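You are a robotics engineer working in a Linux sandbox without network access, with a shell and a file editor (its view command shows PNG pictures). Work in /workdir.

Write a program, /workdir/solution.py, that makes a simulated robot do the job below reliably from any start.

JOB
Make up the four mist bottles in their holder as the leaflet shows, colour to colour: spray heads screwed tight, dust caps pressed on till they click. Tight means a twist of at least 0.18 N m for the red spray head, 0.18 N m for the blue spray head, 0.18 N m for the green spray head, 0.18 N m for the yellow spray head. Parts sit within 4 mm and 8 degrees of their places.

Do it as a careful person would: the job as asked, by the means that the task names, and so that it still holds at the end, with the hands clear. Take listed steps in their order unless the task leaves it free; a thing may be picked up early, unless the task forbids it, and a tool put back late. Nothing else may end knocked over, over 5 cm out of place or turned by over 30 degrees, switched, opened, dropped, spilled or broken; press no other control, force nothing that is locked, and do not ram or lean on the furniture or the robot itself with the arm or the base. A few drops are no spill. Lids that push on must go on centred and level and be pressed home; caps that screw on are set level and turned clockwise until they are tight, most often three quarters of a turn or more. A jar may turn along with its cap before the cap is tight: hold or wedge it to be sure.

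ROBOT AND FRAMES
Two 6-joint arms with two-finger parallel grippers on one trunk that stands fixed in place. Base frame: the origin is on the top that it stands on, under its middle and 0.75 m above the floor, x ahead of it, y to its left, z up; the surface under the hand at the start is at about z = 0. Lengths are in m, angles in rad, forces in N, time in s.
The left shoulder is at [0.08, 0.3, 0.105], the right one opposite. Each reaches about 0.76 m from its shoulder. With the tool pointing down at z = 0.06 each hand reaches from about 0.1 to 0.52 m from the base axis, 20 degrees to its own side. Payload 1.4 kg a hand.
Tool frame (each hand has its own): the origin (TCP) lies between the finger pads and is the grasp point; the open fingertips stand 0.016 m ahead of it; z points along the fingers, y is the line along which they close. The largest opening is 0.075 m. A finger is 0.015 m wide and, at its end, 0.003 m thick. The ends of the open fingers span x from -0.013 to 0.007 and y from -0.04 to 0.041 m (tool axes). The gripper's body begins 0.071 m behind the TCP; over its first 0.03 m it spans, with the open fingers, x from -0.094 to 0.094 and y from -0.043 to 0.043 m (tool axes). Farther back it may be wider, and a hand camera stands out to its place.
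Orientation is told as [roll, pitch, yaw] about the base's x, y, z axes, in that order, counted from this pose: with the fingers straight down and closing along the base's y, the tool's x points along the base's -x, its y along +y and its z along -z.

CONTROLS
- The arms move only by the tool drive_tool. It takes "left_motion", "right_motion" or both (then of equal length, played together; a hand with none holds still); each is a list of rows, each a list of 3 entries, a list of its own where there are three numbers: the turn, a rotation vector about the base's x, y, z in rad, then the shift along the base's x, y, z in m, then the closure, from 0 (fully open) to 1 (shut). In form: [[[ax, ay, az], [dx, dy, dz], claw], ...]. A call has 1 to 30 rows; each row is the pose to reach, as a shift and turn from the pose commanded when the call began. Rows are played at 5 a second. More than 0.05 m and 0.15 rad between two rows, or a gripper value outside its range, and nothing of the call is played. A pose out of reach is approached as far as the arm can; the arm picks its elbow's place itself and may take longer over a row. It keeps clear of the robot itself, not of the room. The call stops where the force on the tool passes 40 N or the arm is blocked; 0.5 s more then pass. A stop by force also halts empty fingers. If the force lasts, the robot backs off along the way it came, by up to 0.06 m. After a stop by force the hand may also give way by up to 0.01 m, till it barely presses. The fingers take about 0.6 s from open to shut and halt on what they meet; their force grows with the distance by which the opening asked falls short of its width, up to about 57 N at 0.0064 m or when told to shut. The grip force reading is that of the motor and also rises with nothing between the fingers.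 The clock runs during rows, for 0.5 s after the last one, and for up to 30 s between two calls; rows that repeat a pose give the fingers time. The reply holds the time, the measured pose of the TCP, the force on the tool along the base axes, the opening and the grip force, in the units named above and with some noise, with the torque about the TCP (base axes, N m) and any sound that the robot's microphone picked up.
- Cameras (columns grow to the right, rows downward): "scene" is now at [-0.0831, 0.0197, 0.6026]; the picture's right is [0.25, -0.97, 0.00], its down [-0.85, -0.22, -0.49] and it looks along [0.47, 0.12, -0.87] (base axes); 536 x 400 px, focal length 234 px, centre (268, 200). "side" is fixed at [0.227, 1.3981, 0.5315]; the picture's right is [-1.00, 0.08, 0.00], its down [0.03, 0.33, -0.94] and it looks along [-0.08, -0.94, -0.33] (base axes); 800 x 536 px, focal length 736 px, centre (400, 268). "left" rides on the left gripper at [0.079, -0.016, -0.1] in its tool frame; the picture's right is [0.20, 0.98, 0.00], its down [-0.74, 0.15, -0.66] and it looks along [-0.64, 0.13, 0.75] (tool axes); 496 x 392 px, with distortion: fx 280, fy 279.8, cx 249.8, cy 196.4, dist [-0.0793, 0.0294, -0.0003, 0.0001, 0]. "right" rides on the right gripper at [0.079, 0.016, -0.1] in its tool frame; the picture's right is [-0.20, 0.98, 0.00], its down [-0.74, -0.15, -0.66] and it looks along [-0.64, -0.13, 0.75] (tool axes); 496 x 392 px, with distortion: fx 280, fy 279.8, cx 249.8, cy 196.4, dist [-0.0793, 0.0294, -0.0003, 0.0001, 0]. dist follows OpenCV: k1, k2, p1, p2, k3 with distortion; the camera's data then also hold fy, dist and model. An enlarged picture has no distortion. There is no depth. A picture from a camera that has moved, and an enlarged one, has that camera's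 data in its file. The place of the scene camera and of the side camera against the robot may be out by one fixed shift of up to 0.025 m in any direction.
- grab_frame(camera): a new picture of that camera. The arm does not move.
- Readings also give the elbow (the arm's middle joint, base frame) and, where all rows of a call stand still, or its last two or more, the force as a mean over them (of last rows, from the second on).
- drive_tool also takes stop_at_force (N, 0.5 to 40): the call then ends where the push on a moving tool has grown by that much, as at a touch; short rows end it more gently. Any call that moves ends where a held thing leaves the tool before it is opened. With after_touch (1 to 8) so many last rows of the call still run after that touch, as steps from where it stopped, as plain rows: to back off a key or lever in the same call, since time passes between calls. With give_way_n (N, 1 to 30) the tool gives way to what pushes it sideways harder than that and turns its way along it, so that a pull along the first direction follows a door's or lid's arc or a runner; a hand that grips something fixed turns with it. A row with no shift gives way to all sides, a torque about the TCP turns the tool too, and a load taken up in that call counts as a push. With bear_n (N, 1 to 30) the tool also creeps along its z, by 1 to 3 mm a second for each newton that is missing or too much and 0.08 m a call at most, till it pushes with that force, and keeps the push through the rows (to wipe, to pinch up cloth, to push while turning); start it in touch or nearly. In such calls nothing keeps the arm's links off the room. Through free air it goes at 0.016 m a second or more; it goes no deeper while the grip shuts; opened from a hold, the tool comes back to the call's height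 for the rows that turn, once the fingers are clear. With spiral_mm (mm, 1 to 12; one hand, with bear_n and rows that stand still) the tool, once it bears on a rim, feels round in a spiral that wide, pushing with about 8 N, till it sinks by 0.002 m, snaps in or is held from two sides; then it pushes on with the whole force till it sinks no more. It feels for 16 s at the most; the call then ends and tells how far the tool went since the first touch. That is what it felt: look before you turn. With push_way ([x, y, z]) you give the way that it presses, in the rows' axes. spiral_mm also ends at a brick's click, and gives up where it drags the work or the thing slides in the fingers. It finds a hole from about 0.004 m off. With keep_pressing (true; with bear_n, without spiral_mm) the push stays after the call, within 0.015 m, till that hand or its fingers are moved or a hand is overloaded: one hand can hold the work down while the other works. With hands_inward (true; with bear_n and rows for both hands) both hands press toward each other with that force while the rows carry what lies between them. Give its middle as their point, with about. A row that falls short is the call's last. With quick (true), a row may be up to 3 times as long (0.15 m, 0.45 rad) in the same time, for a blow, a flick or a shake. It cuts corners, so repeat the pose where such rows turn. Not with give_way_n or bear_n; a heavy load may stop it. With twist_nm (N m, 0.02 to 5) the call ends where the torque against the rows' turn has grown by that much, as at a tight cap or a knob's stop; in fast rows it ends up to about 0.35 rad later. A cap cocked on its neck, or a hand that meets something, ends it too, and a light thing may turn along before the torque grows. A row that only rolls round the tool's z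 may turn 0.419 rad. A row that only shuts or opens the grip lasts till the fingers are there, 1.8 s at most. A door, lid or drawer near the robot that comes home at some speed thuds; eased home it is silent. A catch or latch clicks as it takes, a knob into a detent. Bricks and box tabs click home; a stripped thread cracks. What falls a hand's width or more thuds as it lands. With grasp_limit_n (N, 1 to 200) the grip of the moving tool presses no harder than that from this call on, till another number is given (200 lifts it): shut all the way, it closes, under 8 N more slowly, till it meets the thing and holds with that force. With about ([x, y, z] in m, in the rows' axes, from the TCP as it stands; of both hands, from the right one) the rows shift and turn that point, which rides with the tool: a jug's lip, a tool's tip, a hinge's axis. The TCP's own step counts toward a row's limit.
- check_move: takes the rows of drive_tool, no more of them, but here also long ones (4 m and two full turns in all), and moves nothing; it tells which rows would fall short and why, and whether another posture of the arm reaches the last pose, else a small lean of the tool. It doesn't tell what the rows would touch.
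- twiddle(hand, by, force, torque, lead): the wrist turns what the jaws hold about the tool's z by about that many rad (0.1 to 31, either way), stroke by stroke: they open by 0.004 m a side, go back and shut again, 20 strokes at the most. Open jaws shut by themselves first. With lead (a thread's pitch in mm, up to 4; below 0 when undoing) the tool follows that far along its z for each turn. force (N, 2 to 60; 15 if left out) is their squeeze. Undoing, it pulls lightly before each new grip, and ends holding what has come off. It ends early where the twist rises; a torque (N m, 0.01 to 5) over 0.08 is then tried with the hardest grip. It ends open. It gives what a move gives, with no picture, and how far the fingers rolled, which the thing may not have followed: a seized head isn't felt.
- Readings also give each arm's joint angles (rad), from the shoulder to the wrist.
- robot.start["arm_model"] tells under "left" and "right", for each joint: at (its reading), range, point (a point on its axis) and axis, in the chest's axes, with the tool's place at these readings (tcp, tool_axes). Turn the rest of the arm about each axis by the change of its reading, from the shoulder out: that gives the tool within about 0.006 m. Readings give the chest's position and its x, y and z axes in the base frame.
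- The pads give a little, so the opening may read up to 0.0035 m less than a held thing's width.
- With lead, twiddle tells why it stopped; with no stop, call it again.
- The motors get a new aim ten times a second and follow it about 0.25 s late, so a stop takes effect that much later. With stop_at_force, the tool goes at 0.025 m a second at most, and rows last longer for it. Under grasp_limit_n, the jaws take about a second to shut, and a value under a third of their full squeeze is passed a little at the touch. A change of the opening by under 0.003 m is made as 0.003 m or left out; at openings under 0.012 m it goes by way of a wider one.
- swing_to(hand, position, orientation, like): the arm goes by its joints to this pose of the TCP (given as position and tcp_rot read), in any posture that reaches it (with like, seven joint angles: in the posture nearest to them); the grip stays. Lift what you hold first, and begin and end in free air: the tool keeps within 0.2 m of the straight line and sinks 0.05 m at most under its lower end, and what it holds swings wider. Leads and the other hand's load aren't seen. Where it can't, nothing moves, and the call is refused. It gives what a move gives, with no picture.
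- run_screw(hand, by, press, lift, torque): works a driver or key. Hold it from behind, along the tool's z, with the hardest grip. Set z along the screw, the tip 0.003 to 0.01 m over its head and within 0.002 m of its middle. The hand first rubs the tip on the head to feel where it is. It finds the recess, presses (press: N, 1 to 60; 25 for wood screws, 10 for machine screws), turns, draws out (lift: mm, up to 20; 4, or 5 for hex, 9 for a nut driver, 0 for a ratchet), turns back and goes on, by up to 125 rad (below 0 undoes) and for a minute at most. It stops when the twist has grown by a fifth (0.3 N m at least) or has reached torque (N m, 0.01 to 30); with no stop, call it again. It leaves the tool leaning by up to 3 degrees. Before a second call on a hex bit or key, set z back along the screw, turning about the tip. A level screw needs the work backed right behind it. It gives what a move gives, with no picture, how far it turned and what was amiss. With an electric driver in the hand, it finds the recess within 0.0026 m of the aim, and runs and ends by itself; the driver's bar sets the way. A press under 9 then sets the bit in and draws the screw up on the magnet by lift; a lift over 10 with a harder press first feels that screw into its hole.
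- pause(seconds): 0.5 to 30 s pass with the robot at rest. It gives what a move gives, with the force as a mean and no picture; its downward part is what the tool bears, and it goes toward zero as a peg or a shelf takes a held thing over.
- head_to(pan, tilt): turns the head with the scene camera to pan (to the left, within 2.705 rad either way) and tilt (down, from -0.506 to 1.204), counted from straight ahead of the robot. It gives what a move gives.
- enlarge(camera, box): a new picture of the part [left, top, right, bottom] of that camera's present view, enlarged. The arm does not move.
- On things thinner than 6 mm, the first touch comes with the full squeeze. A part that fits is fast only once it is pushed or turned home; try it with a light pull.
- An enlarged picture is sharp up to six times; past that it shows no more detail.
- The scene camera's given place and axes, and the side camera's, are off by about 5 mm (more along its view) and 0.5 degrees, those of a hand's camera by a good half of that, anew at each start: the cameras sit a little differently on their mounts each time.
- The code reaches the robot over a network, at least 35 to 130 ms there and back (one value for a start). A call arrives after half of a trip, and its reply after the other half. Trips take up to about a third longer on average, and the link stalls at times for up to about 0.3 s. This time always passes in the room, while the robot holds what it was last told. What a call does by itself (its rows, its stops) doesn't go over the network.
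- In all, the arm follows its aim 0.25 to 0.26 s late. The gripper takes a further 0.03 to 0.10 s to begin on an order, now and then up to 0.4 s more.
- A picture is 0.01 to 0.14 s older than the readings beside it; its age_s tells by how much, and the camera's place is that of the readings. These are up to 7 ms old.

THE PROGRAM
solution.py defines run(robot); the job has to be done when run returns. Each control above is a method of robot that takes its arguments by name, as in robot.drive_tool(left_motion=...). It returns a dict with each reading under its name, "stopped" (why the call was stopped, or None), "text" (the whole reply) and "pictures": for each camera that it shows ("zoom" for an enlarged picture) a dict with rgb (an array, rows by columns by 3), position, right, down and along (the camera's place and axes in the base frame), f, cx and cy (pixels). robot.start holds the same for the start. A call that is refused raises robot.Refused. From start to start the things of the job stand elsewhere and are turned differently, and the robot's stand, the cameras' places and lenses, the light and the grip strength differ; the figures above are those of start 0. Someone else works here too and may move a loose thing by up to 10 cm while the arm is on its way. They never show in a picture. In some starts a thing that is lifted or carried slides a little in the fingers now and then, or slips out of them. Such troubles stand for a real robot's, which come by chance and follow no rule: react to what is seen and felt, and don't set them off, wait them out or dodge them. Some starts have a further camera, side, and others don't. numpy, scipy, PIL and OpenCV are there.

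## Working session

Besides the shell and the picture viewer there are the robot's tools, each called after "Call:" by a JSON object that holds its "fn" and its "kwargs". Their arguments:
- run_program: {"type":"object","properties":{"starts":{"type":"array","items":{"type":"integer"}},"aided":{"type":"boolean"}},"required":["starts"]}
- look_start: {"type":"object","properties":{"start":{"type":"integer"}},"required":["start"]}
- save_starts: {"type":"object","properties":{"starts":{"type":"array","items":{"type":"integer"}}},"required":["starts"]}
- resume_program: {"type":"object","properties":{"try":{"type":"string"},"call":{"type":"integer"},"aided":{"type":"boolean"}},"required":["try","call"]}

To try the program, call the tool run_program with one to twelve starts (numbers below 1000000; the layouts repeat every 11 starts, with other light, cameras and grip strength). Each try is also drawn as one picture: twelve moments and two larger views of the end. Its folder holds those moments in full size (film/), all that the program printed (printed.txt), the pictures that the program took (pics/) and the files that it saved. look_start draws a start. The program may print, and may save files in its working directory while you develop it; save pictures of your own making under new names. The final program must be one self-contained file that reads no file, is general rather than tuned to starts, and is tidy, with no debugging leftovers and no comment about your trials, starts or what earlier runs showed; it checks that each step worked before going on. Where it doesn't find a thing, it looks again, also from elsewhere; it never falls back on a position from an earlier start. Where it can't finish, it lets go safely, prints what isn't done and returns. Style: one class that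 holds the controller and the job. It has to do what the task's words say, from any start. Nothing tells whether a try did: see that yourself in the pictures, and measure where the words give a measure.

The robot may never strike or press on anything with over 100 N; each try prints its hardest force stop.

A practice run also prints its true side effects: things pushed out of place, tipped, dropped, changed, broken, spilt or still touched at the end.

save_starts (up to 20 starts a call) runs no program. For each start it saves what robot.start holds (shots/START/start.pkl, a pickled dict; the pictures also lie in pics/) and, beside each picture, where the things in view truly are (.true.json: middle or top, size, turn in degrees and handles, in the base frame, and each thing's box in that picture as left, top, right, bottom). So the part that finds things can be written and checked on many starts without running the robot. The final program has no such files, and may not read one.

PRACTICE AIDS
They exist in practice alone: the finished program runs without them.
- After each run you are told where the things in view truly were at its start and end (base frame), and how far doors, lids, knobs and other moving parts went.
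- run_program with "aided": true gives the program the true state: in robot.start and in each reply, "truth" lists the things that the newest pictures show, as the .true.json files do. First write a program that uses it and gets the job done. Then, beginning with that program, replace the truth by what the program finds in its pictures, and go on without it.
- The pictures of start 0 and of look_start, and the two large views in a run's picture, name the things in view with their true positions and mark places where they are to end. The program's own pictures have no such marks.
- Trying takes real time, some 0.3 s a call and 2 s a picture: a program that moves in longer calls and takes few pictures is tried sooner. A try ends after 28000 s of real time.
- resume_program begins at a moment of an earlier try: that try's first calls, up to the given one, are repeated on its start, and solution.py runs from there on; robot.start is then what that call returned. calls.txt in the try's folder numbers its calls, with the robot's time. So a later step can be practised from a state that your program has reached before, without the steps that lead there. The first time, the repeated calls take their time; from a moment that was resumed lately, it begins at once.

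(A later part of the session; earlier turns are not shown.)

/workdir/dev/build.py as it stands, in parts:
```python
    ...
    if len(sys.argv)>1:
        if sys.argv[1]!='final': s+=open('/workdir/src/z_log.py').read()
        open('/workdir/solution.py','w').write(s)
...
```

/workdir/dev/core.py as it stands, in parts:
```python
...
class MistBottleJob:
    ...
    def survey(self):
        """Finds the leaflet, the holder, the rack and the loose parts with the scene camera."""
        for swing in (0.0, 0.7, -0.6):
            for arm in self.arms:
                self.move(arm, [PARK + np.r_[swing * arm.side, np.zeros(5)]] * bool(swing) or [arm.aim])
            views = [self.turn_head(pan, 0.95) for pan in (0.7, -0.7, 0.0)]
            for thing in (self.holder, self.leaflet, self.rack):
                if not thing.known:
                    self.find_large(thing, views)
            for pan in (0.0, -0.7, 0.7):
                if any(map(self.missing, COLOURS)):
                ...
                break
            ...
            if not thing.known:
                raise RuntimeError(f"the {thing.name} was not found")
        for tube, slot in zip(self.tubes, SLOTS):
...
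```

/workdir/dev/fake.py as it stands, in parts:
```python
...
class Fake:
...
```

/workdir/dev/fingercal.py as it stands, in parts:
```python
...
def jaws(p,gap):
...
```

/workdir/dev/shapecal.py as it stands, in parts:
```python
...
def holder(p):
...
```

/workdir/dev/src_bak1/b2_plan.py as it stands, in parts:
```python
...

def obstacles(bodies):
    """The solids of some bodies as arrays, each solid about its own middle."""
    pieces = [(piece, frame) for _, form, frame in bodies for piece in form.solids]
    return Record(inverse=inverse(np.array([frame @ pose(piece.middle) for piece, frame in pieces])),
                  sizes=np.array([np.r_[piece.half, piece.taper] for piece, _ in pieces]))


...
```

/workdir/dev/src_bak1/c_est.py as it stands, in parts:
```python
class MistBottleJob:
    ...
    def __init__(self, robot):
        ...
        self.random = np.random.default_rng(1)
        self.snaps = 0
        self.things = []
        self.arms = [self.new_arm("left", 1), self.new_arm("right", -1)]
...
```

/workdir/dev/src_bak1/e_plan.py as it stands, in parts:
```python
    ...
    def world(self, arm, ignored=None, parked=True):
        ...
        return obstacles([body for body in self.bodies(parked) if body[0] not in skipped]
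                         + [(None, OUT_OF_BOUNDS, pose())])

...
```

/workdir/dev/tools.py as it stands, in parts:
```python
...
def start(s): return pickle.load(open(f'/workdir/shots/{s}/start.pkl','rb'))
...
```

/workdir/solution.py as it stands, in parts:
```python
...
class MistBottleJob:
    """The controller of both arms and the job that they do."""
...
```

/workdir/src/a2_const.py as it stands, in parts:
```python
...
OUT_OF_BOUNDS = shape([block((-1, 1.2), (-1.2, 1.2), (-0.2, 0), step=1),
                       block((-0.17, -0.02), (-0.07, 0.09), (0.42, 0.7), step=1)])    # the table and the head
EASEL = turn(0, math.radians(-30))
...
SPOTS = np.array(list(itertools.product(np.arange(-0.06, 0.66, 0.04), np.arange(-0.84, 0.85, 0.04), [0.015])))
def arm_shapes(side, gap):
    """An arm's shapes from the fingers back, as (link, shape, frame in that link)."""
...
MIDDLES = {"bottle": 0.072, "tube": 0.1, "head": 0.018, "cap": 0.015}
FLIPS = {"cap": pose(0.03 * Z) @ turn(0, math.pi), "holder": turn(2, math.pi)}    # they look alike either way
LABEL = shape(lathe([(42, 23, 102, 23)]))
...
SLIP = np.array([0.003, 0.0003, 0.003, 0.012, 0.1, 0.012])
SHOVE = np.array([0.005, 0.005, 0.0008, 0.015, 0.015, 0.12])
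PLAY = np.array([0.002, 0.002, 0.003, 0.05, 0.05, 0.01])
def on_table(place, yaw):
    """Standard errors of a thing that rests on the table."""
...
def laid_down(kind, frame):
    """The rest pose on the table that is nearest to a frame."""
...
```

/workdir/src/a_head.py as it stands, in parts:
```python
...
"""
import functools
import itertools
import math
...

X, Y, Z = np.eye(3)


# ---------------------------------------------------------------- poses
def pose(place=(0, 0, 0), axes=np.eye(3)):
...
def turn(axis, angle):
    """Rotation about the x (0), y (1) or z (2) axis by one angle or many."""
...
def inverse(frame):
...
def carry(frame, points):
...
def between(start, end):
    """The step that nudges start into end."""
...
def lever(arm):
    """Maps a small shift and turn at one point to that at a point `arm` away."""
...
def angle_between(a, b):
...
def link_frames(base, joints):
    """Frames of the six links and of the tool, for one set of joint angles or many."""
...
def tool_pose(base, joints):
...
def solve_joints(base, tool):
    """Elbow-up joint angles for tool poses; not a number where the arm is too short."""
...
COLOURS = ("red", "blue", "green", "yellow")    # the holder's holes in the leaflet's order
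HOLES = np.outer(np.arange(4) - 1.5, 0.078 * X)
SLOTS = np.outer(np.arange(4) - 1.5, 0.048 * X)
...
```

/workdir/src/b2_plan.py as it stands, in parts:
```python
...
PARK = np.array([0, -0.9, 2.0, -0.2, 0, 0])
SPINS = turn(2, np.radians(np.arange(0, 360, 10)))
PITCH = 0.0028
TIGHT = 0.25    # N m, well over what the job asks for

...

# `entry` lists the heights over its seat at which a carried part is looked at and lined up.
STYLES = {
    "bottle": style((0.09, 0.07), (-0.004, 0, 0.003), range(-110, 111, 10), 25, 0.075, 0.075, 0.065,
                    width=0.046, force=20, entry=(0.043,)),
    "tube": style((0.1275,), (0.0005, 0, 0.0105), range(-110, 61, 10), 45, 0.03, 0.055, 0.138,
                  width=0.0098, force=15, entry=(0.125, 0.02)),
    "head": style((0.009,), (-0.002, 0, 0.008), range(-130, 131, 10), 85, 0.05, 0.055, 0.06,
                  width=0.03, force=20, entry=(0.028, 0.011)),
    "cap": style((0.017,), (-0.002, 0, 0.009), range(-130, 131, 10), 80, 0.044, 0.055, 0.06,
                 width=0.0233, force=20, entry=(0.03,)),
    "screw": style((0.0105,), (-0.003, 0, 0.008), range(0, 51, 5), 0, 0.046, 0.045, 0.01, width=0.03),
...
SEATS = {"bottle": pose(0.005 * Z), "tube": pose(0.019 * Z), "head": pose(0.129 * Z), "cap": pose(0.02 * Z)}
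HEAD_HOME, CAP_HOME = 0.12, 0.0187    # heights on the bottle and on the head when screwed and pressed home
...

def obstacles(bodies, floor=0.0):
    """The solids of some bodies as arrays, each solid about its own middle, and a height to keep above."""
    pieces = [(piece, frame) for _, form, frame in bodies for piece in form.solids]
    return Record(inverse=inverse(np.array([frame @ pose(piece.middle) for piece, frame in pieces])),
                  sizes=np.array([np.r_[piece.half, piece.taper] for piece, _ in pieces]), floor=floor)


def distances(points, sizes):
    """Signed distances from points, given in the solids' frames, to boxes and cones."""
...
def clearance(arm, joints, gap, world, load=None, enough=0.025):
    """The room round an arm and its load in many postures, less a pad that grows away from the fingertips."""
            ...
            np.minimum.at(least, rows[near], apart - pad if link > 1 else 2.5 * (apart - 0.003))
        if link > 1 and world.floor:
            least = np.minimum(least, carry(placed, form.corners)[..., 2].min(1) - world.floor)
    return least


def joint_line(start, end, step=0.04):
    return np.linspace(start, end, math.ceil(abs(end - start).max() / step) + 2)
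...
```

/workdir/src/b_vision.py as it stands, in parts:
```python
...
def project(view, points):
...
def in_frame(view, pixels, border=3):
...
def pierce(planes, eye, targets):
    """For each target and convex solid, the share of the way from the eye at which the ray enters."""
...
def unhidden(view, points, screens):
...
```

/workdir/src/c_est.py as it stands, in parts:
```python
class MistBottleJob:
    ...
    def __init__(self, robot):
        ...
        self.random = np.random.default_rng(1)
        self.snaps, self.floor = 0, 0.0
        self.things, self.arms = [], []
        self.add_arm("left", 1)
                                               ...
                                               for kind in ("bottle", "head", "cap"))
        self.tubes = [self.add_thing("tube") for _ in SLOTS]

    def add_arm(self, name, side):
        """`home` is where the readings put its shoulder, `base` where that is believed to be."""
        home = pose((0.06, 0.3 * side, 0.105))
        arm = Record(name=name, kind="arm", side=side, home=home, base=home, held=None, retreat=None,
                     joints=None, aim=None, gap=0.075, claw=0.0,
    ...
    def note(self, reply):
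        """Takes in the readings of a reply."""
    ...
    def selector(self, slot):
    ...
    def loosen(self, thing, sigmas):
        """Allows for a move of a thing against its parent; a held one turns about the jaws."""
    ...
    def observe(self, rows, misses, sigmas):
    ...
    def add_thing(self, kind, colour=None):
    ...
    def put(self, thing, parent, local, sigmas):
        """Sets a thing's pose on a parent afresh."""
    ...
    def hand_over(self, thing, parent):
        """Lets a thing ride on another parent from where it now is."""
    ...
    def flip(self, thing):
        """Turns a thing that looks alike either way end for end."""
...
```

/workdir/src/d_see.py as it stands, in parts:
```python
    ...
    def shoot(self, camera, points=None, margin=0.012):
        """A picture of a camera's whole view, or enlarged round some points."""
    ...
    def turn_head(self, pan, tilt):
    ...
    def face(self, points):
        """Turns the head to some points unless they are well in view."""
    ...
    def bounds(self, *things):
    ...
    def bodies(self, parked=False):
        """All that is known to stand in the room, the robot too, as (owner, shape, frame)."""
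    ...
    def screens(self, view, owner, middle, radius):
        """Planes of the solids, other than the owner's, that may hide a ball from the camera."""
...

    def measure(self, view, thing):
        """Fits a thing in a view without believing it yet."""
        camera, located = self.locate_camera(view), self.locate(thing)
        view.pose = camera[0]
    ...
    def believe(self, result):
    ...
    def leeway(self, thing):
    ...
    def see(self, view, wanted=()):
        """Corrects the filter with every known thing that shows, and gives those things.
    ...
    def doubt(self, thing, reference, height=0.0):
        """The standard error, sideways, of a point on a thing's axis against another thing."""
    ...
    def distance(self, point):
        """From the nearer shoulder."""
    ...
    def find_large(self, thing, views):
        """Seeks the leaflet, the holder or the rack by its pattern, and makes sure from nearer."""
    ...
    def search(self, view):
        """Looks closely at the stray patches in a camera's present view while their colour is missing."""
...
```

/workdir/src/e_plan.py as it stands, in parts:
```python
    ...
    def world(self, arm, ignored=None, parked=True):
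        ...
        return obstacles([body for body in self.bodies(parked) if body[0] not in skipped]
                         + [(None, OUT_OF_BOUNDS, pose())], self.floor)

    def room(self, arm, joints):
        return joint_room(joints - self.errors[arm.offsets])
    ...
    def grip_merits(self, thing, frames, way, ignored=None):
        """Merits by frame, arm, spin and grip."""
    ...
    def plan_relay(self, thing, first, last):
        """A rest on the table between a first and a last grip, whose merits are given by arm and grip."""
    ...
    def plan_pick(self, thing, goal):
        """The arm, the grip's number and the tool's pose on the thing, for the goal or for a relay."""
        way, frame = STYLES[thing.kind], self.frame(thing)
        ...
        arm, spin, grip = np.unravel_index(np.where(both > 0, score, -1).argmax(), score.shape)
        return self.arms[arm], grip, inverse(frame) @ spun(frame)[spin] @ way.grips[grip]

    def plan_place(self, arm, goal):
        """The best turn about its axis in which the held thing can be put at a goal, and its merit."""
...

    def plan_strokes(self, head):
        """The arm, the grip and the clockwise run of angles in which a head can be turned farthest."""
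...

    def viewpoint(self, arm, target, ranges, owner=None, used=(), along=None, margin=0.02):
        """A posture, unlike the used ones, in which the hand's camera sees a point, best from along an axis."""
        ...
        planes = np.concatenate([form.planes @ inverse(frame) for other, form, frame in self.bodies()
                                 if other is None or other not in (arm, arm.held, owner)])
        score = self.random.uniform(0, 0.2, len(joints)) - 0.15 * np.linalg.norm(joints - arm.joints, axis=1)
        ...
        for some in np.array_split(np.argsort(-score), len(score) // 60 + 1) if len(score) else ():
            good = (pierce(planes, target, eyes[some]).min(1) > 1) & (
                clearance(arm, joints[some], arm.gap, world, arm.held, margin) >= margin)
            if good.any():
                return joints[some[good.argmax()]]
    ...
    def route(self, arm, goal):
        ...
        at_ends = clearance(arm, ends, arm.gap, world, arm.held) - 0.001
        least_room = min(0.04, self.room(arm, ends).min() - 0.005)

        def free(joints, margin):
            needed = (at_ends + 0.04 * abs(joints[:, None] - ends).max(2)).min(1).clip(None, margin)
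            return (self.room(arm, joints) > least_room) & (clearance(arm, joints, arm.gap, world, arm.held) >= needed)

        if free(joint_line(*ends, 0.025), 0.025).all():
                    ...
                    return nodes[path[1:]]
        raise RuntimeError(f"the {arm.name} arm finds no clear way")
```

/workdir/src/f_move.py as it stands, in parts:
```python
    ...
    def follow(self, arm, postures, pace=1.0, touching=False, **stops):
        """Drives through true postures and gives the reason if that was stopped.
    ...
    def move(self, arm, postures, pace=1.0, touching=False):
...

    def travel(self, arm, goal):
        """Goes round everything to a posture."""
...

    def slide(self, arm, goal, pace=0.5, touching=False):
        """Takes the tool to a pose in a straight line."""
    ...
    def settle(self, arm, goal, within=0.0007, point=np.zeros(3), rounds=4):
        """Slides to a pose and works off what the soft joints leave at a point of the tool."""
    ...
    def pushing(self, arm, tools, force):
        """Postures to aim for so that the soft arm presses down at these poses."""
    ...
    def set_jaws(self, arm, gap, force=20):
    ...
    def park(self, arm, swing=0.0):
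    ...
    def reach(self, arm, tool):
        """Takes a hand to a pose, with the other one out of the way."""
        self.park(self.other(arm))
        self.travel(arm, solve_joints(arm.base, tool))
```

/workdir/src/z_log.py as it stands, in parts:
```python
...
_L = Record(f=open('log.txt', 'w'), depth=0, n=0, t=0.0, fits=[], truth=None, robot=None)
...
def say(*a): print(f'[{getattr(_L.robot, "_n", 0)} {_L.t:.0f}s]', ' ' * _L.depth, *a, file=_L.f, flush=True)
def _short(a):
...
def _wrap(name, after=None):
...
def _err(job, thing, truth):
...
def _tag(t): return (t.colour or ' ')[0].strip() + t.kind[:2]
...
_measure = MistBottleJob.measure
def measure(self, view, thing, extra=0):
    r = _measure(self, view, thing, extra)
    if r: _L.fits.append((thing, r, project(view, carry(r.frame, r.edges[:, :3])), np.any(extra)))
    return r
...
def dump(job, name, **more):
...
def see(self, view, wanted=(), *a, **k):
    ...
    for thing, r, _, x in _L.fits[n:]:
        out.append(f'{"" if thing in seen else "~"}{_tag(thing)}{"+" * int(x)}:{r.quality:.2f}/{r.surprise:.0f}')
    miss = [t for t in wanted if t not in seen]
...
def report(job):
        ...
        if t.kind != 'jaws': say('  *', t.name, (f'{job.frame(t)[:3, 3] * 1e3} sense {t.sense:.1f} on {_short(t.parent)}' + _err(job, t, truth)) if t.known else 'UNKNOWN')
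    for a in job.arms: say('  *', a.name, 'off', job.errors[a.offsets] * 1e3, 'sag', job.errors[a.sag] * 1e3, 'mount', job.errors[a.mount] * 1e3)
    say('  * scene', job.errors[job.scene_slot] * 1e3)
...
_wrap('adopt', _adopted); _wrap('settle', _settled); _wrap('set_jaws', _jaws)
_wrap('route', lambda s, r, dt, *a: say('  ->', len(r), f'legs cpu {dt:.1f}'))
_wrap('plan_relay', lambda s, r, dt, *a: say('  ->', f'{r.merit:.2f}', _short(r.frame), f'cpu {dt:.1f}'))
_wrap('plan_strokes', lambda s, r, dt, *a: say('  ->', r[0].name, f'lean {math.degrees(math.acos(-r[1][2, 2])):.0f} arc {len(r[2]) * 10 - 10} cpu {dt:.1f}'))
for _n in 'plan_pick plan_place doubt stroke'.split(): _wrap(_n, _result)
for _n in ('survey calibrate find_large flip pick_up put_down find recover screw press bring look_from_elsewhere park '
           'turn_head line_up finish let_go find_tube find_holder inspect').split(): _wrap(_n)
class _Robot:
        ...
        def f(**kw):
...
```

```bash
cd /workdir/src; python - <<'EOF'
def sub(p,*pairs):
    s=open(p).read()
    for a,b in pairs:
        assert s.count(a)==1,(p,a,s.count(a))
        s=s.replace(a,b)
    open(p,'w').write(s)
sub('b2_plan.py',
('''range(-110, 61, 10), 45,''','''range(-60, 111, 10), 45,'''),
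('''        if link > 1 and world.floor:
            least = np.minimum(least, carry(placed, form.corners)[..., 2].min(1) - world.floor)
''',''),
('''def obstacles(bodies, floor=0.0):
    """The solids of some bodies as arrays, each solid about its own middle, and a height to keep above."""''','''def obstacles(bodies):
    """The solids of some bodies as arrays, each solid about its own middle."""'''),
('''for piece, _ in pieces]), floor=floor)
''','''for piece, _ in pieces]))
'''),
('''def joint_line(''','''def lowest(arm, joints):
    """The height of the lowest point of the forearm and the hand in many postures."""
    frames = link_frames(arm.base, joints)
    return np.min([carry(frames[:, link] @ offset, piece.corners)[..., 2].min(1)
                   for link, form, offset in arm_shapes(arm.side, arm.gap) if link > 1 for piece in form.solids], axis=0)


def joint_line('''),
('''width=0.046, force=20, entry=(0.043,)),''','''width=0.046, force=20, entry=(0.043,), drop=0.0005, slack=0.015, sure=0.0015),'''),
('''entry=(0.125, 0.02)),''','''entry=(0.125, 0.02), drop=0.002, slack=0.008, sure=0.002),'''),
('''entry=(0.028, 0.011)),''','''entry=(0.028, 0.011), drop=0.0, slack=0.004, sure=0.001),'''),
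('''entry=(0.03,)),''','''entry=(0.03,), drop=0.0, slack=0.006, sure=0.001),'''),
('''# `entry` lists the heights over its seat at which a carried part is looked at and lined up.
''','''# A carried part is lined up at the `entry` heights over its seat until its place is known within `sure`.
# It is lowered to `drop` over the seat, and let go if it gets within `slack` of it.
'''))
sub('c_est.py',
('''        self.snaps, self.floor = 0, 0.0
''','''        self.snaps = 0
'''),
('''        self.tubes = [self.add_thing("tube") for _ in SLOTS]
''','''        self.tubes = [self.add_thing("tube") for _ in SLOTS]
        self.stacks = list(zip(self.bottles, self.tubes, self.heads, self.caps))
        for hole, (bottle, tube, head, cap) in zip(HOLES, self.stacks):
            for part, support in ((bottle, self.holder), (tube, bottle), (head, bottle), (cap, head)):
                part.support, part.seat = support, pose(hole * (part is bottle)) @ SEATS[part.kind]
'''))
sub('e_plan.py',
('''[(None, OUT_OF_BOUNDS, pose())], self.floor)''','''[(None, OUT_OF_BOUNDS, pose())])'''),
('''    def room(self, arm, joints):''','''    def headroom(self):
        """The height to keep above while a bottle may stand unseen."""
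        return 0.0 if all(bottle.known for bottle in self.bottles) else 0.15

    def room(self, arm, joints):'''),
('''        """The arm, the grip's number and the tool's pose on the thing, for the goal or for a relay."""''','''        """The arm and the tool's pose on the thing, for the goal or for a relay."""'''),
('''        return self.arms[arm], grip, inverse(frame)''','''        return self.arms[arm], inverse(frame)'''),
('''    def plan_strokes(self, head):''','''    def plan_rest(self, arm, goal=None):
        """A rest on the table for the held thing, if possible one from which it can go on to a goal."""
        thing, way = arm.held, STYLES[arm.held.kind]
        first = np.zeros((2, len(way.grips)))
        unlike = np.linalg.norm((inverse(way.grips) - thing.local)[:, :3, 2:] * (1, 3), axis=(1, 2))
        first[self.arms.index(arm), unlike.argmin()] = 1
        last = np.ones_like(first) if goal is None else self.grip_merits(thing, [goal], way, thing)[0].max(1)
        return self.plan_relay(thing, first, last)

    def plan_press(self, cap):
        """The arm, and the tool's pose from the cap's origin, to press it with the shut fingertips."""
        way = STYLES["press"]
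        merits = self.grip_merits(cap, [pose(self.frame(cap)[:3, 3])], way, cap)[0]
        if merits.max() <= 0:
            raise RuntimeError(f"no hand can press the {cap.name}")
        score = np.sqrt(merits) - 3 * way.dislike + self.random.uniform(0, 0.1 * cap.tries, merits.shape)
        arm, spin, grip = np.unravel_index(np.where(merits > 0, score, -1).argmax(), score.shape)
        return self.arms[arm], SPINS[spin] @ way.grips[grip]

    def plan_strokes(self, head):'''),
('''    def viewpoint(self, arm, target, ranges, owner=None, used=(), along=None, margin=0.02):''','''    def viewpoint(self, arm, target, ranges, owners, used, along, margin):'''),
('''not in (arm, arm.held, owner)])''','''not in (arm, *owners)])'''),
('''            good = (pierce(planes, target, eyes[some]).min(1) > 1) & (
                clearance(arm, joints[some], arm.gap, world, arm.held, margin) >= margin)
''','''            good = (pierce(planes, target, eyes[some]).min(1) > 1) & (lowest(arm, joints[some]) > self.headroom())
            good &= clearance(arm, joints[some], arm.gap, world, arm.held, margin) >= margin
'''),
('''        least_room = min(0.04, self.room(arm, ends).min() - 0.005)
''','''        least_room = min(0.04, self.room(arm, ends).min() - 0.005)
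        floor = min(self.headroom(), lowest(arm, ends).min()) - 0.01
'''),
('''            return (self.room(arm, joints) > least_room) & (clearance(arm, joints, arm.gap, world, arm.held) >= needed)
''','''            return ((self.room(arm, joints) > least_room) & (lowest(arm, joints) > floor)
                    & (clearance(arm, joints, arm.gap, world, arm.held) >= needed))
'''))
sub('f_move.py',
('''        self.park(self.other(arm))
        self.travel(arm, solve_joints(arm.base, tool))
''','''        self.park(self.other(arm))
        self.travel(arm, solve_joints(arm.base, tool))
        arm.retreat = tool

    def withdraw(self, arm):
        """Goes straight back to the last pose that was clear of the work."""
        tool, arm.retreat = arm.retreat, None
        if tool is not None:
            self.slide(arm, tool)
'''))
EOF
cat > g_job.py <<'EOF'

    # ------------------------------------------------------------ getting to know the table

    def look(self, camera, wanted, points=None):
        """Looks at some points, or at all that a hand's camera shows, and gives the things seen."""
        if camera == "scene":
            self.face(points)
        return self.see(self.shoot(camera, points, 0.03), wanted)

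    def take_view(self, arm, target, ranges=(0.2, 0.26), owners=(), used=(), along=None, margin=0.02):
        """Takes a hand's camera to where it sees a point and tells whether it got there."""
        posture = self.viewpoint(arm, target, ranges, owners, used, along, margin)
        if posture is None:
            return False
        try:
            self.travel(arm, posture)
        except NoWay:
            return False
        return True

    def view_by_either(self, target, **wishes):
        """The free arm, nearer one first, that could be taken to see a point."""
        for arm in sorted(self.arms, key=lambda arm: np.linalg.norm(target - arm.base[:3, 3])):
            self.park(self.other(arm))
            if not arm.held and self.take_view(arm, target, **wishes):
                return arm
        return None

    def open_spots(self):
        """Points just over the table where a part might lie within reach."""
        world = obstacles(self.bodies())
        free = distances(carry(world.inverse, SPOTS), world.sizes[:, None]).min(0) > 0.005
        if self.leaflet.known:
            x, y, _ = carry(EASEL @ inverse(self.frame(self.leaflet)), SPOTS).T
            free &= (y < np.where(abs(x) < 0.22, 0, 0.2)) & (x < 0.85)
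        return SPOTS[free & np.array([self.distance(spot) < 0.66 for spot in SPOTS])]

    def hunt(self, wanted, near):
        """Seeks parts with the scene camera, then with the hands' where that could not see, then everywhere."""
        spots = self.open_spots()
        apart, unseen = np.linalg.norm(spots[:, None] - spots, axis=2), np.ones(len(spots), bool)
        for by_hand, everywhere in ((False, True), (True, False), (True, True)):
            left = unseen | everywhere
            for _ in range(16):
                if all(thing.known for thing in wanted) or not left.any():
                    break
                appeal = (apart[:, left] < 0.14).sum(1) - 50 * np.linalg.norm(spots - near, axis=1)
                index = np.where(left, appeal, -np.inf).argmax()
                left &= apart[index] > 0.06
                if not by_hand:
                    self.face(spots[index][None])
                    view = self.shoot("scene", spots[index][None], 0.2)
                elif arm := self.view_by_either(spots[index], ranges=(0.26, 0.34)):
                    view = self.shoot(arm.name)
                else:
                    continue
                self.see(view)
                self.search(view)
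                framed = in_frame(view, project(view, spots), 20) & (apart[index] < 0.35)
                shown = framed & unhidden(view, spots, self.screens(view, None, spots[index], 0.35))
                unseen &= ~shown
                left &= ~(shown if by_hand else framed)

    def find_stands(self, wanted):
        """Seeks large things with the scene camera, if need be with the arms swung aside."""
        for swing in (0.0, 0.7, -0.6):
            if not all(thing.known for thing in wanted):
                for arm in self.arms:
                    self.park(arm, swing)
                views = [self.turn_head(pan, 0.95) for pan in (0.7, -0.7, 0.0)]
                for thing in wanted:
                    if not thing.known:
                        self.find_large(thing, views)

    def calibrate(self, arm):
        """Learns the errors of an arm and its camera from views of its jaws and of what has been found."""
        things = [thing for thing in self.things if thing.known and thing.kind in ("head", "cap", "holder", "bottle")]
        places = np.array([self.bounds(thing).mean(0) for thing in things])
        crowd = (np.linalg.norm(places[:, None] - places, axis=2) < 0.2).sum(1).astype(float)
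        crowd -= 25 * (np.linalg.norm(places - arm.base[:3, 3], axis=1) - 0.35).clip(0)
        used, good = [], 0
        self.put(self.jaws, arm, pose(), [1e-4] * 6)
        self.jaws.known = False
        self.park(self.other(arm))
        for _ in range(9):
            index = crowd.argmax()
            crowd -= 2 * (np.linalg.norm(places - places[index], axis=1) < 0.1)
            if self.take_view(arm, places[index], (0.28, 0.36), [things[index]], used, margin=0.025 + 0.02 / (1 + good)):
                used.append(arm.joints)
                view = self.shoot(arm.name)
                result = self.measure(view, self.jaws)
                if result and result.quality > 0.7 and result.surprise < 25:
                    self.believe(result)
                good += len(self.see(view)) >= 2
                self.search(view)
            if good == 4:
                break

    def make_out_ends(self, thing, along):
        """Looks along one of its axes at a thing whose two ends have not been told apart."""
        used = []
        for _ in range(4):
            if thing.sense > 0.6:
                return
            points = self.bounds(thing)
            arm = self.view_by_either(points.mean(0), owners=[thing], used=used, along=self.frame(thing)[:3, along])
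            if arm:
                used.append(arm.joints)
                self.look(arm.name, [thing], points)

    def get_ready(self):
        for arm in self.arms:
            self.move(arm, [arm.joints - (0, 0.8, 0, 0, 0, 0), PARK])
        self.find_stands([self.holder, self.leaflet, self.rack])
        for thing in (self.holder, self.rack):
            if not thing.known:
                raise RuntimeError(f"the {thing.name} was not found")
        for tube, slot in zip(self.tubes, SLOTS):
            self.put(tube, self.rack, pose(slot + 0.011 * Z), [0.0012, 0.0012, 0.0004, 0.01, 0.01, 0.001])
        for pan in (0.0, -0.7, 0.7):
            self.search(self.turn_head(pan, 0.95))
        for arm in self.arms:
            self.calibrate(arm)
        for arm in self.arms:
            self.park(arm)
        self.hunt(self.bottles + self.heads + self.caps, self.frame(self.holder)[:3, 3])
        self.make_out_ends(self.holder, 1)
        self.holder.sense = math.inf
EOF
cat > h_ops.py <<'EOF'

    # ------------------------------------------------------------ handling parts

    def lose(self, thing):
        """Forgets where a thing is; one that has left the jaws is taken to lie on the table below."""
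        if thing.parent in self.arms:
            thing.parent.held = None
            self.put(thing, None, laid_down(thing.kind, self.frame(thing)), on_table(0.01, 0.2))
        thing.known = thing.done = False

    def find(self, thing):
        """Seeks a thing that was not where it should be: first where it stood, then everywhere."""
        for arm in self.arms:
            self.park(arm)
        for stand in (self.holder, self.rack):
            stand.known = True
            if stand not in self.look("scene", [stand], self.bounds(stand)):
                self.find_moved(stand)
        if thing.colour or thing.kind == "tube":
            thing.known = True
            thing.known = thing in self.look("scene", [thing], self.bounds(thing))
            self.hunt([thing], self.frame(thing)[:3, 3])
        if not thing.known:
            thing.tries += 2
            raise RuntimeError(f"the {thing.name} was not found")

    def find_moved(self, stand):
        """Seeks the holder or the rack anew and keeps it the same way round."""
        before, sense = self.frame(stand), stand.sense
        stand.known = False
        self.find_stands([stand])
        if not stand.known:
            self.put(stand, None, before, on_table(0.005, 0.05))
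        if stand.local[:3, 0] @ before[:3, 0] < 0:
            self.flip(stand)
        stand.sense = sense

    def watch(self, arm, wanted, points, sure=lambda: True):
        """Looks with a hand's camera, then from elsewhere, until the wanted things are seen well enough."""
        unseen, other = list(wanted), self.other(arm)
        for camera in (arm.name, "scene", other.name):
            if camera != other.name or self.take_view(other, points.mean(0), owners=wanted):
                seen = self.look(camera, unseen, points)
                unseen = [thing for thing in unseen if thing not in seen]
                if not unseen and sure():
                    break
        for thing in unseen:
            if thing is not arm.held:
                self.lose(thing)
        if unseen:
            raise RuntimeError(f"the {unseen[0].name} is not where it should be")

    def line_up(self, arm, aim, wanted, points, sure=lambda: True):
        """Looks and corrects until the hand is where aim() wants it."""
        for _ in range(3):
            self.settle(arm, aim())
            self.watch(arm, wanted, points, sure)
            if np.linalg.norm(between(self.frame(arm), aim())[:3]) < 0.0025:
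                break
        self.settle(arm, aim())

    def holds(self, arm, way):
        return way.width - 0.004 < arm.gap < way.width + 0.003

    def check_grip(self, arm):
        if not self.holds(arm, STYLES[arm.held.kind]):
            raise RuntimeError(f"the {arm.held.name} has slipped")

    def goal(self, part):
        return self.frame(part.support) @ part.seat

    def misfit(self, thing, goal):
        """How far a thing is off a pose: sideways, upward, and in the lean of its axis."""
        frame = self.frame(thing)
        off = (frame - goal)[:3] @ np.r_[thing.form.middle, 1]
        return math.hypot(*off[:2]), off[2], angle_between(frame[:3, 2], goal[:3, 2])

    def is_seated(self, part):
        aside, above, lean = self.misfit(part, self.goal(part))
        loose = part.kind in ("head", "cap") and not part.done
        return (part.parent is part.support and aside < 0.004 and -0.013 < above < (0.006 if loose else 0.0035)
                and lean < (0.25 if loose else 0.1))

    def pick_up(self, part):
        way = STYLES[part.kind]
        if part.kind == "cap" and part.parent is None:
            self.make_out_ends(part, 2)
        arm, grip = self.plan_pick(part, self.goal(part))
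        planned = self.frame(part)
        self.set_jaws(arm, way.opening)
        self.reach(arm, planned @ grip @ pose(-way.back * Z))
        if part not in self.look(arm.name, [part]):
            self.watch(arm, [part], self.bounds(part))
        change = between(planned, self.frame(part))
        if np.linalg.norm(change[:3]) > 0.012 or np.linalg.norm(change[3:]) > 0.25:
            return
        gripped = carry(self.frame(part), way.station * Z + 0.02 * np.array([[0, 0, -1], [0, 0, 1]]))
        self.line_up(arm, lambda: self.frame(part) @ grip @ pose(-0.03 * Z), [part], gripped)
        self.settle(arm, self.frame(part) @ grip)
        self.set_jaws(arm, 0, way.force)
        if not self.holds(arm, way):
            self.loosen(part, self.leeway(part))
            raise RuntimeError(f"the jaws missed the {part.name}")
        if part.parent:
            self.loosen(part.parent, 0.2 * self.leeway(part.parent))
        self.take_hold(arm, part)
        arm.retreat = pose(way.lift * Z) @ self.frame(arm)
        self.withdraw(arm)
        self.check_grip(arm)
        self.loosen(part, 0.4 * SLIP)
        self.look(arm.name, [part], self.bounds(part))

    def take_hold(self, arm, part):
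        """The flat jaws have brought the part's axis to the middle between them."""
        self.hand_over(part, arm)
        arm.held = part
        self.loosen(part, [0.001, 0.003, 0.001, 0.05, 0.02, 0.05])
        offsets = np.outer(STYLES[part.kind].station + np.array([-0.008, 0.008]), part.local[:3, 2])
        rows = np.array([lever(offset)[1] for offset in offsets]) @ self.selector(part.slot)
        self.observe(rows, -(part.local[:3, 3] + offsets)[:, 1], np.full(2, 0.0003))

    def deliver(self, part):
        """Puts a held part in its place, or on the table where another grip can take it on."""
        arm = part.parent
        spin, merit = self.plan_place(arm, self.goal(part))
        if merit < 0.1 or part.tries % 3 == 2:
            rest = self.plan_rest(arm, self.goal(part))
            if rest.merit > (merit + 0.05 if merit < 0.1 else 0.1):
                part.tries += part.tries % 3 == 2
                return self.lay_aside(arm, rest.frame)
        if merit <= 0:
            raise RuntimeError(f"the {part.name} cannot be brought to its place")
        return self.put_down(arm, part.support, part.seat @ spin)

    def lay_aside(self, arm, rest):
        thing, way = arm.held, STYLES[arm.held.kind]
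        spin, merit = self.plan_place(arm, rest)
        if merit <= 0:
            raise RuntimeError(f"the {thing.name} cannot be put down")
        self.reach(arm, pose(way.lift * Z) @ rest @ spin @ inverse(thing.local))
        for height in (0.02, 0.001):
            self.loosen(thing, 0.3 * SLIP)
            self.look(arm.name, [thing])
            self.settle(arm, pose(height * Z) @ rest @ spin @ inverse(thing.local), rounds=3)
        self.release(arm, None, laid_down(thing.kind, self.frame(thing)), on_table(0.003, 0.06))

    def put_down(self, arm, support, seat):
        part, way = arm.held, STYLES[arm.held.kind]

        def aim(height):
            return pose(height * Z) @ self.frame(support) @ seat @ inverse(part.local)

        def line_up(height):
            joint = self.goal(part) @ pose((way.entry[0] - 0.008) * Z)
            self.line_up(arm, lambda: aim(height), [part, support], carry(joint, np.outer((-0.025, 0.035), Z)),
                         lambda: self.doubt(part, support) < way.sure)

        self.reach(arm, aim(way.lift))
        self.check_grip(arm)
        self.loosen(part, 0.4 * SLIP)
        if not all(thing in self.look_round(arm, [part, support]) for thing in (part, support)):
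            self.watch(arm, [part, support], self.bounds(part, support))
        for height in way.entry:
            line_up(height)
        self.slide(arm, aim(way.drop), 0.3)
        if self.misfit(part, self.goal(part))[1] < way.slack + 0.003:
            self.settle(arm, aim(way.drop), rounds=2)
        self.loosen(part, 0.3 * SLIP)
        self.look(arm.name, [part])
        aside, above, _ = self.misfit(part, self.goal(part))
        if aside > 0.006 or above > way.slack:
            raise RuntimeError(f"the {part.name} does not go onto its seat")
        self.release(arm, support, seat, 0.4 * PLAY)

    def release(self, arm, parent, local, sigmas):
        """Opens the jaws, draws back, and makes sure that the thing has stayed."""
        thing, way = arm.held, STYLES[arm.held.kind]
        self.set_jaws(arm, way.opening)
        arm.held, arm.retreat = None, self.frame(arm) @ pose(-way.back * Z)
        self.put(thing, parent, local, sigmas)
        if parent:
            self.loosen(self.holder, 0.2 * SHOVE)
        self.withdraw(arm)
        self.watch(arm, [thing], self.bounds(thing))

    # ------------------------------------------------------------ screwing and pressing

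    def stroke(self, arm, head, grip, angles, hard):
        """Grips a head, turns it while pressing the bottle down, lets go and turns back; gives why it stopped."""
        way = STYLES["screw"]
        self.line_up(arm, lambda: pose(self.frame(head)[:3, 3]) @ turn(2, angles[0]) @ grip, [head, head.support],
                     carry(self.frame(head), np.outer((-0.03, 0.04), Z)))
        self.set_jaws(arm, 0, 200 if hard else 25)
        if not self.holds(arm, way):
            raise RuntimeError(f"the jaws missed the {head.name}")
        sinks = np.minimum((angles[0] - angles) / math.tau * PITCH, max(head.local[2, 3] - HEAD_HOME, 0))
        tools = pose(self.frame(head)[:3, 3] - np.outer(sinks, Z)) @ turn(2, angles) @ grip
        postures = self.pushing(arm, tools, 25 if hard else 10)
        stopped = (self.follow(arm, postures[:1], 0.4, touching=True)
                   or self.follow(arm, postures[1:], 0.5 if hard else 0.9, touching=True, twist_nm=TIGHT if hard else 0.15))
        if not stopped:
            self.move(arm, solve_joints(arm.base, tools[-1:]), 0.6, touching=True)
        reached = np.linalg.norm(tools[:, :3, :3] - self.frame(arm)[:3, :3], axis=(1, 2)).argmin()
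        self.set_jaws(arm, way.opening)
        head.local = pose(-sinks[reached] * Z) @ head.local
        self.loosen(head, [0.0004, 0.0004, 0.001, 0.01, 0.01, 0])
        self.loosen(head.support, [0.0008, 0.0008, 0.0002, 0.008, 0.008, 0])
        self.loosen(self.holder, np.array([0.001, 0.001, 0, 0, 0, 0.006]) * (1 + hard))
        self.move(arm, solve_joints(arm.base, tools[reached::-1]))
        return stopped

    def screw(self, head):
        """Turns a head down, and on until it has twice stopped the hand with the full twist."""
        way = STYLES["screw"]
        arm, grip, angles = self.plan_strokes(head)
        self.set_jaws(arm, way.opening)
        self.reach(arm, pose(self.frame(head)[:3, 3]) @ turn(2, angles[0]) @ grip @ pose(-way.back * Z))
        self.watch(arm, [head, head.support], self.bounds(head, head.support))
        stops, stopped = 0, None
        for _ in range(10 + math.ceil(30 / np.ptp(angles))):
            hard = bool(stopped) or head.local[2, 3] < HEAD_HOME + 0.001
            stopped = self.stroke(arm, head, grip, angles[:10] if hard else angles, hard)
            stops += bool(hard and stopped and "twist" in stopped and head.local[2, 3] < HEAD_HOME + 0.002)
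            if stops == 2:
                return self.withdraw(arm)
        raise RuntimeError(f"the {head.name} does not get tight")

    def press(self, cap):
        """Presses a cap with the shut fingertips until it clicks."""
        way = STYLES["press"]
        arm, grip = self.plan_press(cap)

        def aim(height):
            return pose(self.frame(cap)[:3, 3] + height * Z) @ grip

        self.set_jaws(arm, 0)
        self.reach(arm, aim(way.lift))
        for force in (20, 27):
            snaps = self.snaps
            self.line_up(arm, lambda: aim(0.008), [cap], self.bounds(cap))
            self.settle(arm, aim(0.0015))
            if not self.follow(arm, self.pushing(arm, aim(-0.001)[None], force), 0.25, touching=True):
                self.move(arm, solve_joints(arm.base, aim(0.003)[None]), 0.5, touching=True)
            self.loosen(cap, [0.0005, 0.0005, 0.002, 0.03, 0.03, 0])
            self.loosen(self.holder, 0.2 * SHOVE)
            if self.snaps > snaps:
                return self.withdraw(arm)
        self.withdraw(arm)
        self.watch(arm, [cap, cap.support], self.bounds(cap, cap.support))
        if cap.local[2, 3] > CAP_HOME + 0.0007:
            raise RuntimeError(f"the {cap.name} does not click")
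        return None

    # ------------------------------------------------------------ the job

    def attend(self, part):
        """Does whatever a part needs next until it is in its place and fast."""
        for _ in range(10):
            if not part.known or not part.support.known:
                self.find(part.support if part.known else part)
            elif part.parent in self.arms:
                self.deliver(part)
            elif not self.is_seated(part):
                self.pick_up(part)
            else:
                if part.kind == "head":
                    self.screw(part)
                elif part.kind == "cap":
                    self.press(part)
                part.done = True
                return
        raise RuntimeError(f"the {part.name} does not get to its place")

    def next_part(self):
        """The part in a hand, else the least tried one of the earliest step that is left."""
        waiting = [next(((stage, part) for stage, part in enumerate(stack) if not part.done), None) for stack in self.stacks]
        waiting = [(stage, part) for stage, part in filter(None, waiting) if part.tries < PATIENCE]
        held = [arm.held for arm in self.arms if arm.held]
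        return next(iter(held), None) or min(waiting, key=lambda each: (each[0], each[1].tries), default=(0, None))[1]

    def recover(self):
        """Frees the hands after something went wrong."""
        self.note(self.robot.pause(seconds=0.5))
        for arm in self.arms:
            if arm.held and not self.holds(arm, STYLES[arm.held.kind]):
                self.lose(arm.held)
            if not arm.held and arm.claw == 1:
                self.set_jaws(arm, min(arm.gap + 0.018, 0.075))
            self.withdraw(arm)
            if arm.held and arm.held.tries >= PATIENCE:
                self.let_go(arm)

    def let_go(self, arm):
        """Puts what a hand holds on the table."""
        for _ in range(3):
            with contextlib.suppress(RuntimeError, self.robot.Refused):
                rest = self.plan_rest(arm) if arm.held else None
                if rest and rest.merit > 0:
                    self.lay_aside(arm, rest.frame)
        if arm.held:
            with contextlib.suppress(RuntimeError, self.robot.Refused):
                lowered = pose(-self.bounds(arm.held)[:, 2].min() * Z) @ self.frame(arm)
                self.follow(arm, solve_joints(arm.base, lowered[None]), stop_at_force=8)
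            self.lose(arm.held)
            self.set_jaws(arm, 0.075)

    def inspect(self):
        """With the hands clear, makes sure that what was done still holds."""
        for arm in self.arms:
            self.park(arm)
        for bottle, _, head, cap in self.stacks:
            shown = [part for part in (bottle, head, cap) if part.done]
            if shown:
                self.look("scene", shown, self.bounds(*shown))
            for part in shown:
                part.done = self.is_seated(part)

    def work(self):
        for _ in range(2):
            while part := self.next_part():
                try:
                    self.attend(part)
                except (RuntimeError, self.robot.Refused):
                    part.tries += 1
                    with contextlib.suppress(RuntimeError, self.robot.Refused):
                        self.recover()
            self.inspect()
            if not self.next_part():
                break

    def run(self):
        try:
            self.get_ready()
            self.work()
        except (RuntimeError, self.robot.Refused) as trouble:
            print("Stopped:", trouble)
        left = [f"{part.name} of the {colour} bottle" for colour, stack in zip(COLOURS, self.stacks)
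                for part in stack if not part.done]
        print("Not done: " + ", ".join(left) if left else "All four bottles are made up.")
EOF
python - <<'EOF'
def sub(p,*pairs):
    s=open(p).read()
    for a,b in pairs:
        assert s.count(a)==1,(p,a,s.count(a))
        s=s.replace(a,b)
    open(p,'w').write(s)
sub('h_ops.py',('''        if not all(thing in self.look_round(arm, [part, support]) for thing in (part, support)):
            self.watch(arm, [part, support], self.bounds(part, support))
''','''        unseen = {part.slot.start, support.slot.start} - {each.slot.start for each in self.look(arm.name, [part, support])}
        if unseen:
            self.watch(arm, [each for each in (part, support) if each.slot.start in unseen], self.bounds(part, support))
'''))
sub('a_head.py',('import functools\n','import contextlib\nimport functools\n'),('X, Y, Z = np.eye(3)\n','X, Y, Z = np.eye(3)\nNoWay = LookupError\n'))
EOF
```

```text
(no output)
```

```bash
cd /workdir/src; cat > /workdir/dev/ed.py <<'EOF'
def sub(p,*pairs):
    p='/workdir/src/'+p;s=open(p).read()
    for a,b in pairs:
        assert s.count(a)==1,(p,a,s.count(a))
        s=s.replace(a,b)
    open(p,'w').write(s)
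def cut(p,a,b,new):
    p='/workdir/src/'+p;s=open(p).read();i=s.index(a);j=s.index(b,i+1) if b else len(s)
    open(p,'w').write(s[:i]+new+s[j:])
EOF
export PYTHONPATH=$PYTHONPATH:/workdir/dev:/workdir; python - <<'EOF'
from ed import *
sub('a_head.py',('NoWay = LookupError\n',''))
sub('b2_plan.py',('TIGHT = 0.25 ','PATIENCE = 6    # failures after which a part is given up\nTIGHT = 0.25 '))
sub('e_plan.py',('''        raise RuntimeError(f"the {arm.name} arm finds no clear way")''','''        return []'''))
cut('f_move.py','    def travel(','    def slide(','''    def travel(self, arm, goal, optional=False):
        """Goes round everything to a posture and tells whether there was a way."""
        postures = [] if np.isnan(goal).any() else self.route(arm, goal)
        if not len(postures) and not optional:
            raise RuntimeError(f"the {arm.name} arm finds no clear way")
        for posture in postures:
            self.move(arm, [posture])
            if np.linalg.norm(between(self.frame(arm), tool_pose(arm.base, posture))[:3]) > 0.03:
                raise RuntimeError(f"the {arm.name} arm fell short")
        return len(postures) > 0

''')
sub('g_job.py',('''        if posture is None:
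            return False
        try:
            self.travel(arm, posture)
        except NoWay:
            return False
        return True
''','''        return posture is not None and self.travel(arm, posture, optional=True)
'''))
sub('h_ops.py',('''        unseen = {part.slot.start, support.slot.start} - {each.slot.start for each in self.look(arm.name, [part, support])}
        if unseen:
            self.watch(arm, [each for each in (part, support) if each.slot.start in unseen], self.bounds(part, support))
''','''        self.watch(arm, [part, support], self.bounds(part, support), wide=True)
'''),
('''        if part not in self.look(arm.name, [part]):
            self.watch(arm, [part], self.bounds(part))
''','''        self.watch(arm, [part], self.bounds(part), wide=True)
'''),
('''    def watch(self, arm, wanted, points, sure=lambda: True):''','''    def watch(self, arm, wanted, points, sure=lambda: True, wide=False):'''),
('''                seen = self.look(camera, unseen, points)
''','''                seen = self.look(camera, unseen, None if wide and camera == arm.name else points)
'''),
('''        if thing.colour or thing.kind == "tube":
            thing.known = True
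            thing.known = thing in self.look("scene", [thing], self.bounds(thing))
            self.hunt([thing], self.frame(thing)[:3, 3])
''','''        if thing.parent:
            thing.known = True
            thing.known = thing in self.look("scene", [thing], self.bounds(thing))
        self.hunt([thing], self.frame(thing)[:3, 3])
'''),
('''        self.watch(arm, [head, head.support], self.bounds(head, head.support))
        stops''','''        self.watch(arm, [head, head.support], self.bounds(head, head.support), wide=True)
        stops'''))
sub('a2_const.py',('''"holder": turn(2, math.pi)}    # they look alike either way''','''"holder": turn(2, math.pi), "rack": turn(2, math.pi)}'''),('FLIPS = {','# These look alike either way round.\nFLIPS = {'))
sub('z_log.py',('''def measure(self, view, thing, extra=0):
    r = _measure(self, view, thing, extra)
    if r: _L.fits.append((thing, r, project(view, carry(r.frame, r.edges[:, :3])), np.any(extra)))''','''def measure(self, view, thing):
    r = _measure(self, view, thing)
    if r: _L.fits.append((thing, r, project(view, carry(r.frame, r.edges[:, :3])), sum(f[0] is thing for f in _L.fits)))'''),
('''f'{"" if thing in seen else "~"}{_tag(thing)}{"+" * int(x)}:''','''f'{"" if thing in seen else "~"}{_tag(thing)}{"+" * min(x, 2)}:'''),
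('''job.errors[a.mount] * 1e3)''','''job.errors[a.mount] * 1e3, 'stand', job.errors[a.stand] * 1e3)'''),
('''for _n in ('survey calibrate find_large flip pick_up put_down find recover screw press bring look_from_elsewhere park '
           'turn_head line_up finish let_go find_tube find_holder inspect').split(): _wrap(_n)''','''for _n in ('hunt calibrate find_large flip pick_up put_down find recover screw press attend take_view deliver lay_aside release lose '
           'turn_head line_up let_go find_moved make_out_ends inspect').split(): _wrap(_n)
_attend = MistBottleJob.attend
def attend(self, part):
    dump(self, f't{getattr(self.robot, "_n", 0)}')
    return _attend(self, part)
MistBottleJob.attend = attend
_tell = MistBottleJob.tell_ends
def tell_ends(self, view, thing, result):
    if thing.kind == 'cap' and _L.truth and thing.parent is None:
        e = _err(self, thing, _L.truth)
        if e and view.f / np.linalg.norm(result.frame[:3, 3] - view.pose[:3, 3]) > 700:
            with open('caps.pkl', 'ab') as f:
                px = project(view, carry(result.frame, thing.form.corners)); lo = px.min(0).astype(int).clip(0); hi = px.max(0).astype(int)
                pickle.dump(dict(rgb=view.rgb[lo[1]:hi[1], lo[0]:hi[0]].astype(np.float16), f=view.f, centre=view.centre - lo, pose=view.pose, frame=result.frame, screens=result.screens.astype(np.float32), wrong=int(e.split()[-1][:-1]) > 90, colour=thing.colour, name=view.name), f)
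    return _tell(self, view, thing, result)
MistBottleJob.tell_ends = tell_ends'''),
('''_wrap('route', lambda s, r, dt, *a: say('  ->', len(r), f'legs cpu {dt:.1f}'))''','''_route = MistBottleJob.route
def route(self, arm, goal):
    t0 = time.process_time(); r = _route(self, arm, goal); say('route', arm.name, _short(goal), len(r), f'legs cpu {time.process_time() - t0:.1f}'); return r
MistBottleJob.route = route'''),
("'plan_pick plan_place doubt stroke'","'plan_pick plan_place plan_press doubt stroke misfit'"))
EOF
cd ../dev; python build.py dev; cat > t8.py <<'EOF'
import os;os.makedirs('/tmp/w',exist_ok=True);os.chdir('/tmp/w')
from fake import *
import solution as S
S.run(Fake(start(3)))
EOF
timeout 500 python t8.py; tail -40 /tmp/w/log.txt | cut -c1-200
```

```text
2043 lines
note(self.robot.drive_tool(**{arm.name + "_motion": rows}, **stops))
                      ~~~~~~~~~~~~~~~~~~~~~^^^^^^^^^^^^^^^^^^^^^^^^^^^^^^^^^^^^^^^^^
  File "/workdir/dev/fake.py", line 18, in drive_tool
    q=solve_joints(np.array([.06,.3*side,.105]),P)
  File "/workdir/dev/core.py", line 115, in solve_joints
    tool = inverse(base) @ tool
           ~~~~~~~^^^^^^
  File "/workdir/dev/core.py", line 42, in inverse
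    back = np.swapaxes(frame[..., :3, :3], -1, -2)
                       ~~~~~^^^^^^^^^^^^^
IndexError: too many indices for array: array is 1-dimensional, but 2 were indexed

    self.move(arm, [arm.joints - (0, 0.8, 0, 0, 0, 0), PARK])
    ~~~~~~~~~^^^^^^^^^^^^^^^^^^^^^^^^^^^^^^^^^^^^^^^^^^^^^^^^
  File "/workdir/solution.py", line 1362, in move
    stopped = self.follow(arm, postures, pace, touching)
  File "/workdir/solution.py", line 1355, in follow
    reply = self.note(self.robot.drive_tool(**{arm.name + "_motion": rows}, **stops))
                      ~~~~~~~~~~~~~~~~~~~~~^^^^^^^^^^^^^^^^^^^^^^^^^^^^^^^^^^^^^^^^^
  File "/workdir/dev/fake.py", line 18, in drive_tool
    q=solve_joints(np.array([.06,.3*side,.105]),P)
  File "/workdir/dev/core.py", line 115, in solve_joints
    tool = inverse(base) @ tool
           ~~~~~~~^^^^^^
  File "/workdir/dev/core.py", line 42, in inverse
    back = np.swapaxes(frame[..., :3, :3], -1, -2)
                       ~~~~~^^^^^^^^^^^^^
IndexError: too many indices for array: array is 1-dimensional, but 2 were indexed

[1 0s]    * leaflet UNKNOWN
[1 0s]    * bottle holder UNKNOWN
[1 0s]    * tube rack UNKNOWN
[1 0s]    * red mist bottle UNKNOWN
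[1 0s]    * blue mist bottle UNKNOWN
[1 0s]    * green mist bottle UNKNOWN
[1 0s]    * yellow mist bottle UNKNOWN
[1 0s]    * red spray head UNKNOWN
[1 0s]    * blue spray head UNKNOWN
[1 0s]    * green spray head UNKNOWN
[1 0s]    * yellow spray head UNKNOWN
[1 0s]    * red dust cap UNKNOWN
[1 0s]    * blue dust cap UNKNOWN
[1 0s]    * green dust cap UNKNOWN
[1 0s]    * yellow dust cap UNKNOWN
[1 0s]    * dip tube UNKNOWN
[1 0s]    * dip tube UNKNOWN
[1 0s]    * dip tube UNKNOWN
[1 0s]    * dip tube UNKNOWN
[1 0s]    * left off [  0.  -11.  -10.7  -7.7   0.   -0. ] sag [ 0.   2.2  4.5  5.  15.   5. ] mount [0. 0. 0. 0. 0. 0.] stand [ 0.7 -0.   2.8 -0.  -2.4  0. ]
[1 0s]    * right off [  0.  -11.  -10.7  -7.7   0.   -0. ] sag [ 0.   2.2  4.5  5.  15.   5. ] mount [0. 0. 0. 0. 0. 0.] stand [ 0.7 -0.   2.8 -0.  -2.4  0. ]
[1 0s]    * scene [0. 0. 0. 0. 0. 0. 0. 0. 0.]
[1 0s]  real 0.24280166625976562 cpu 2.192948158
```

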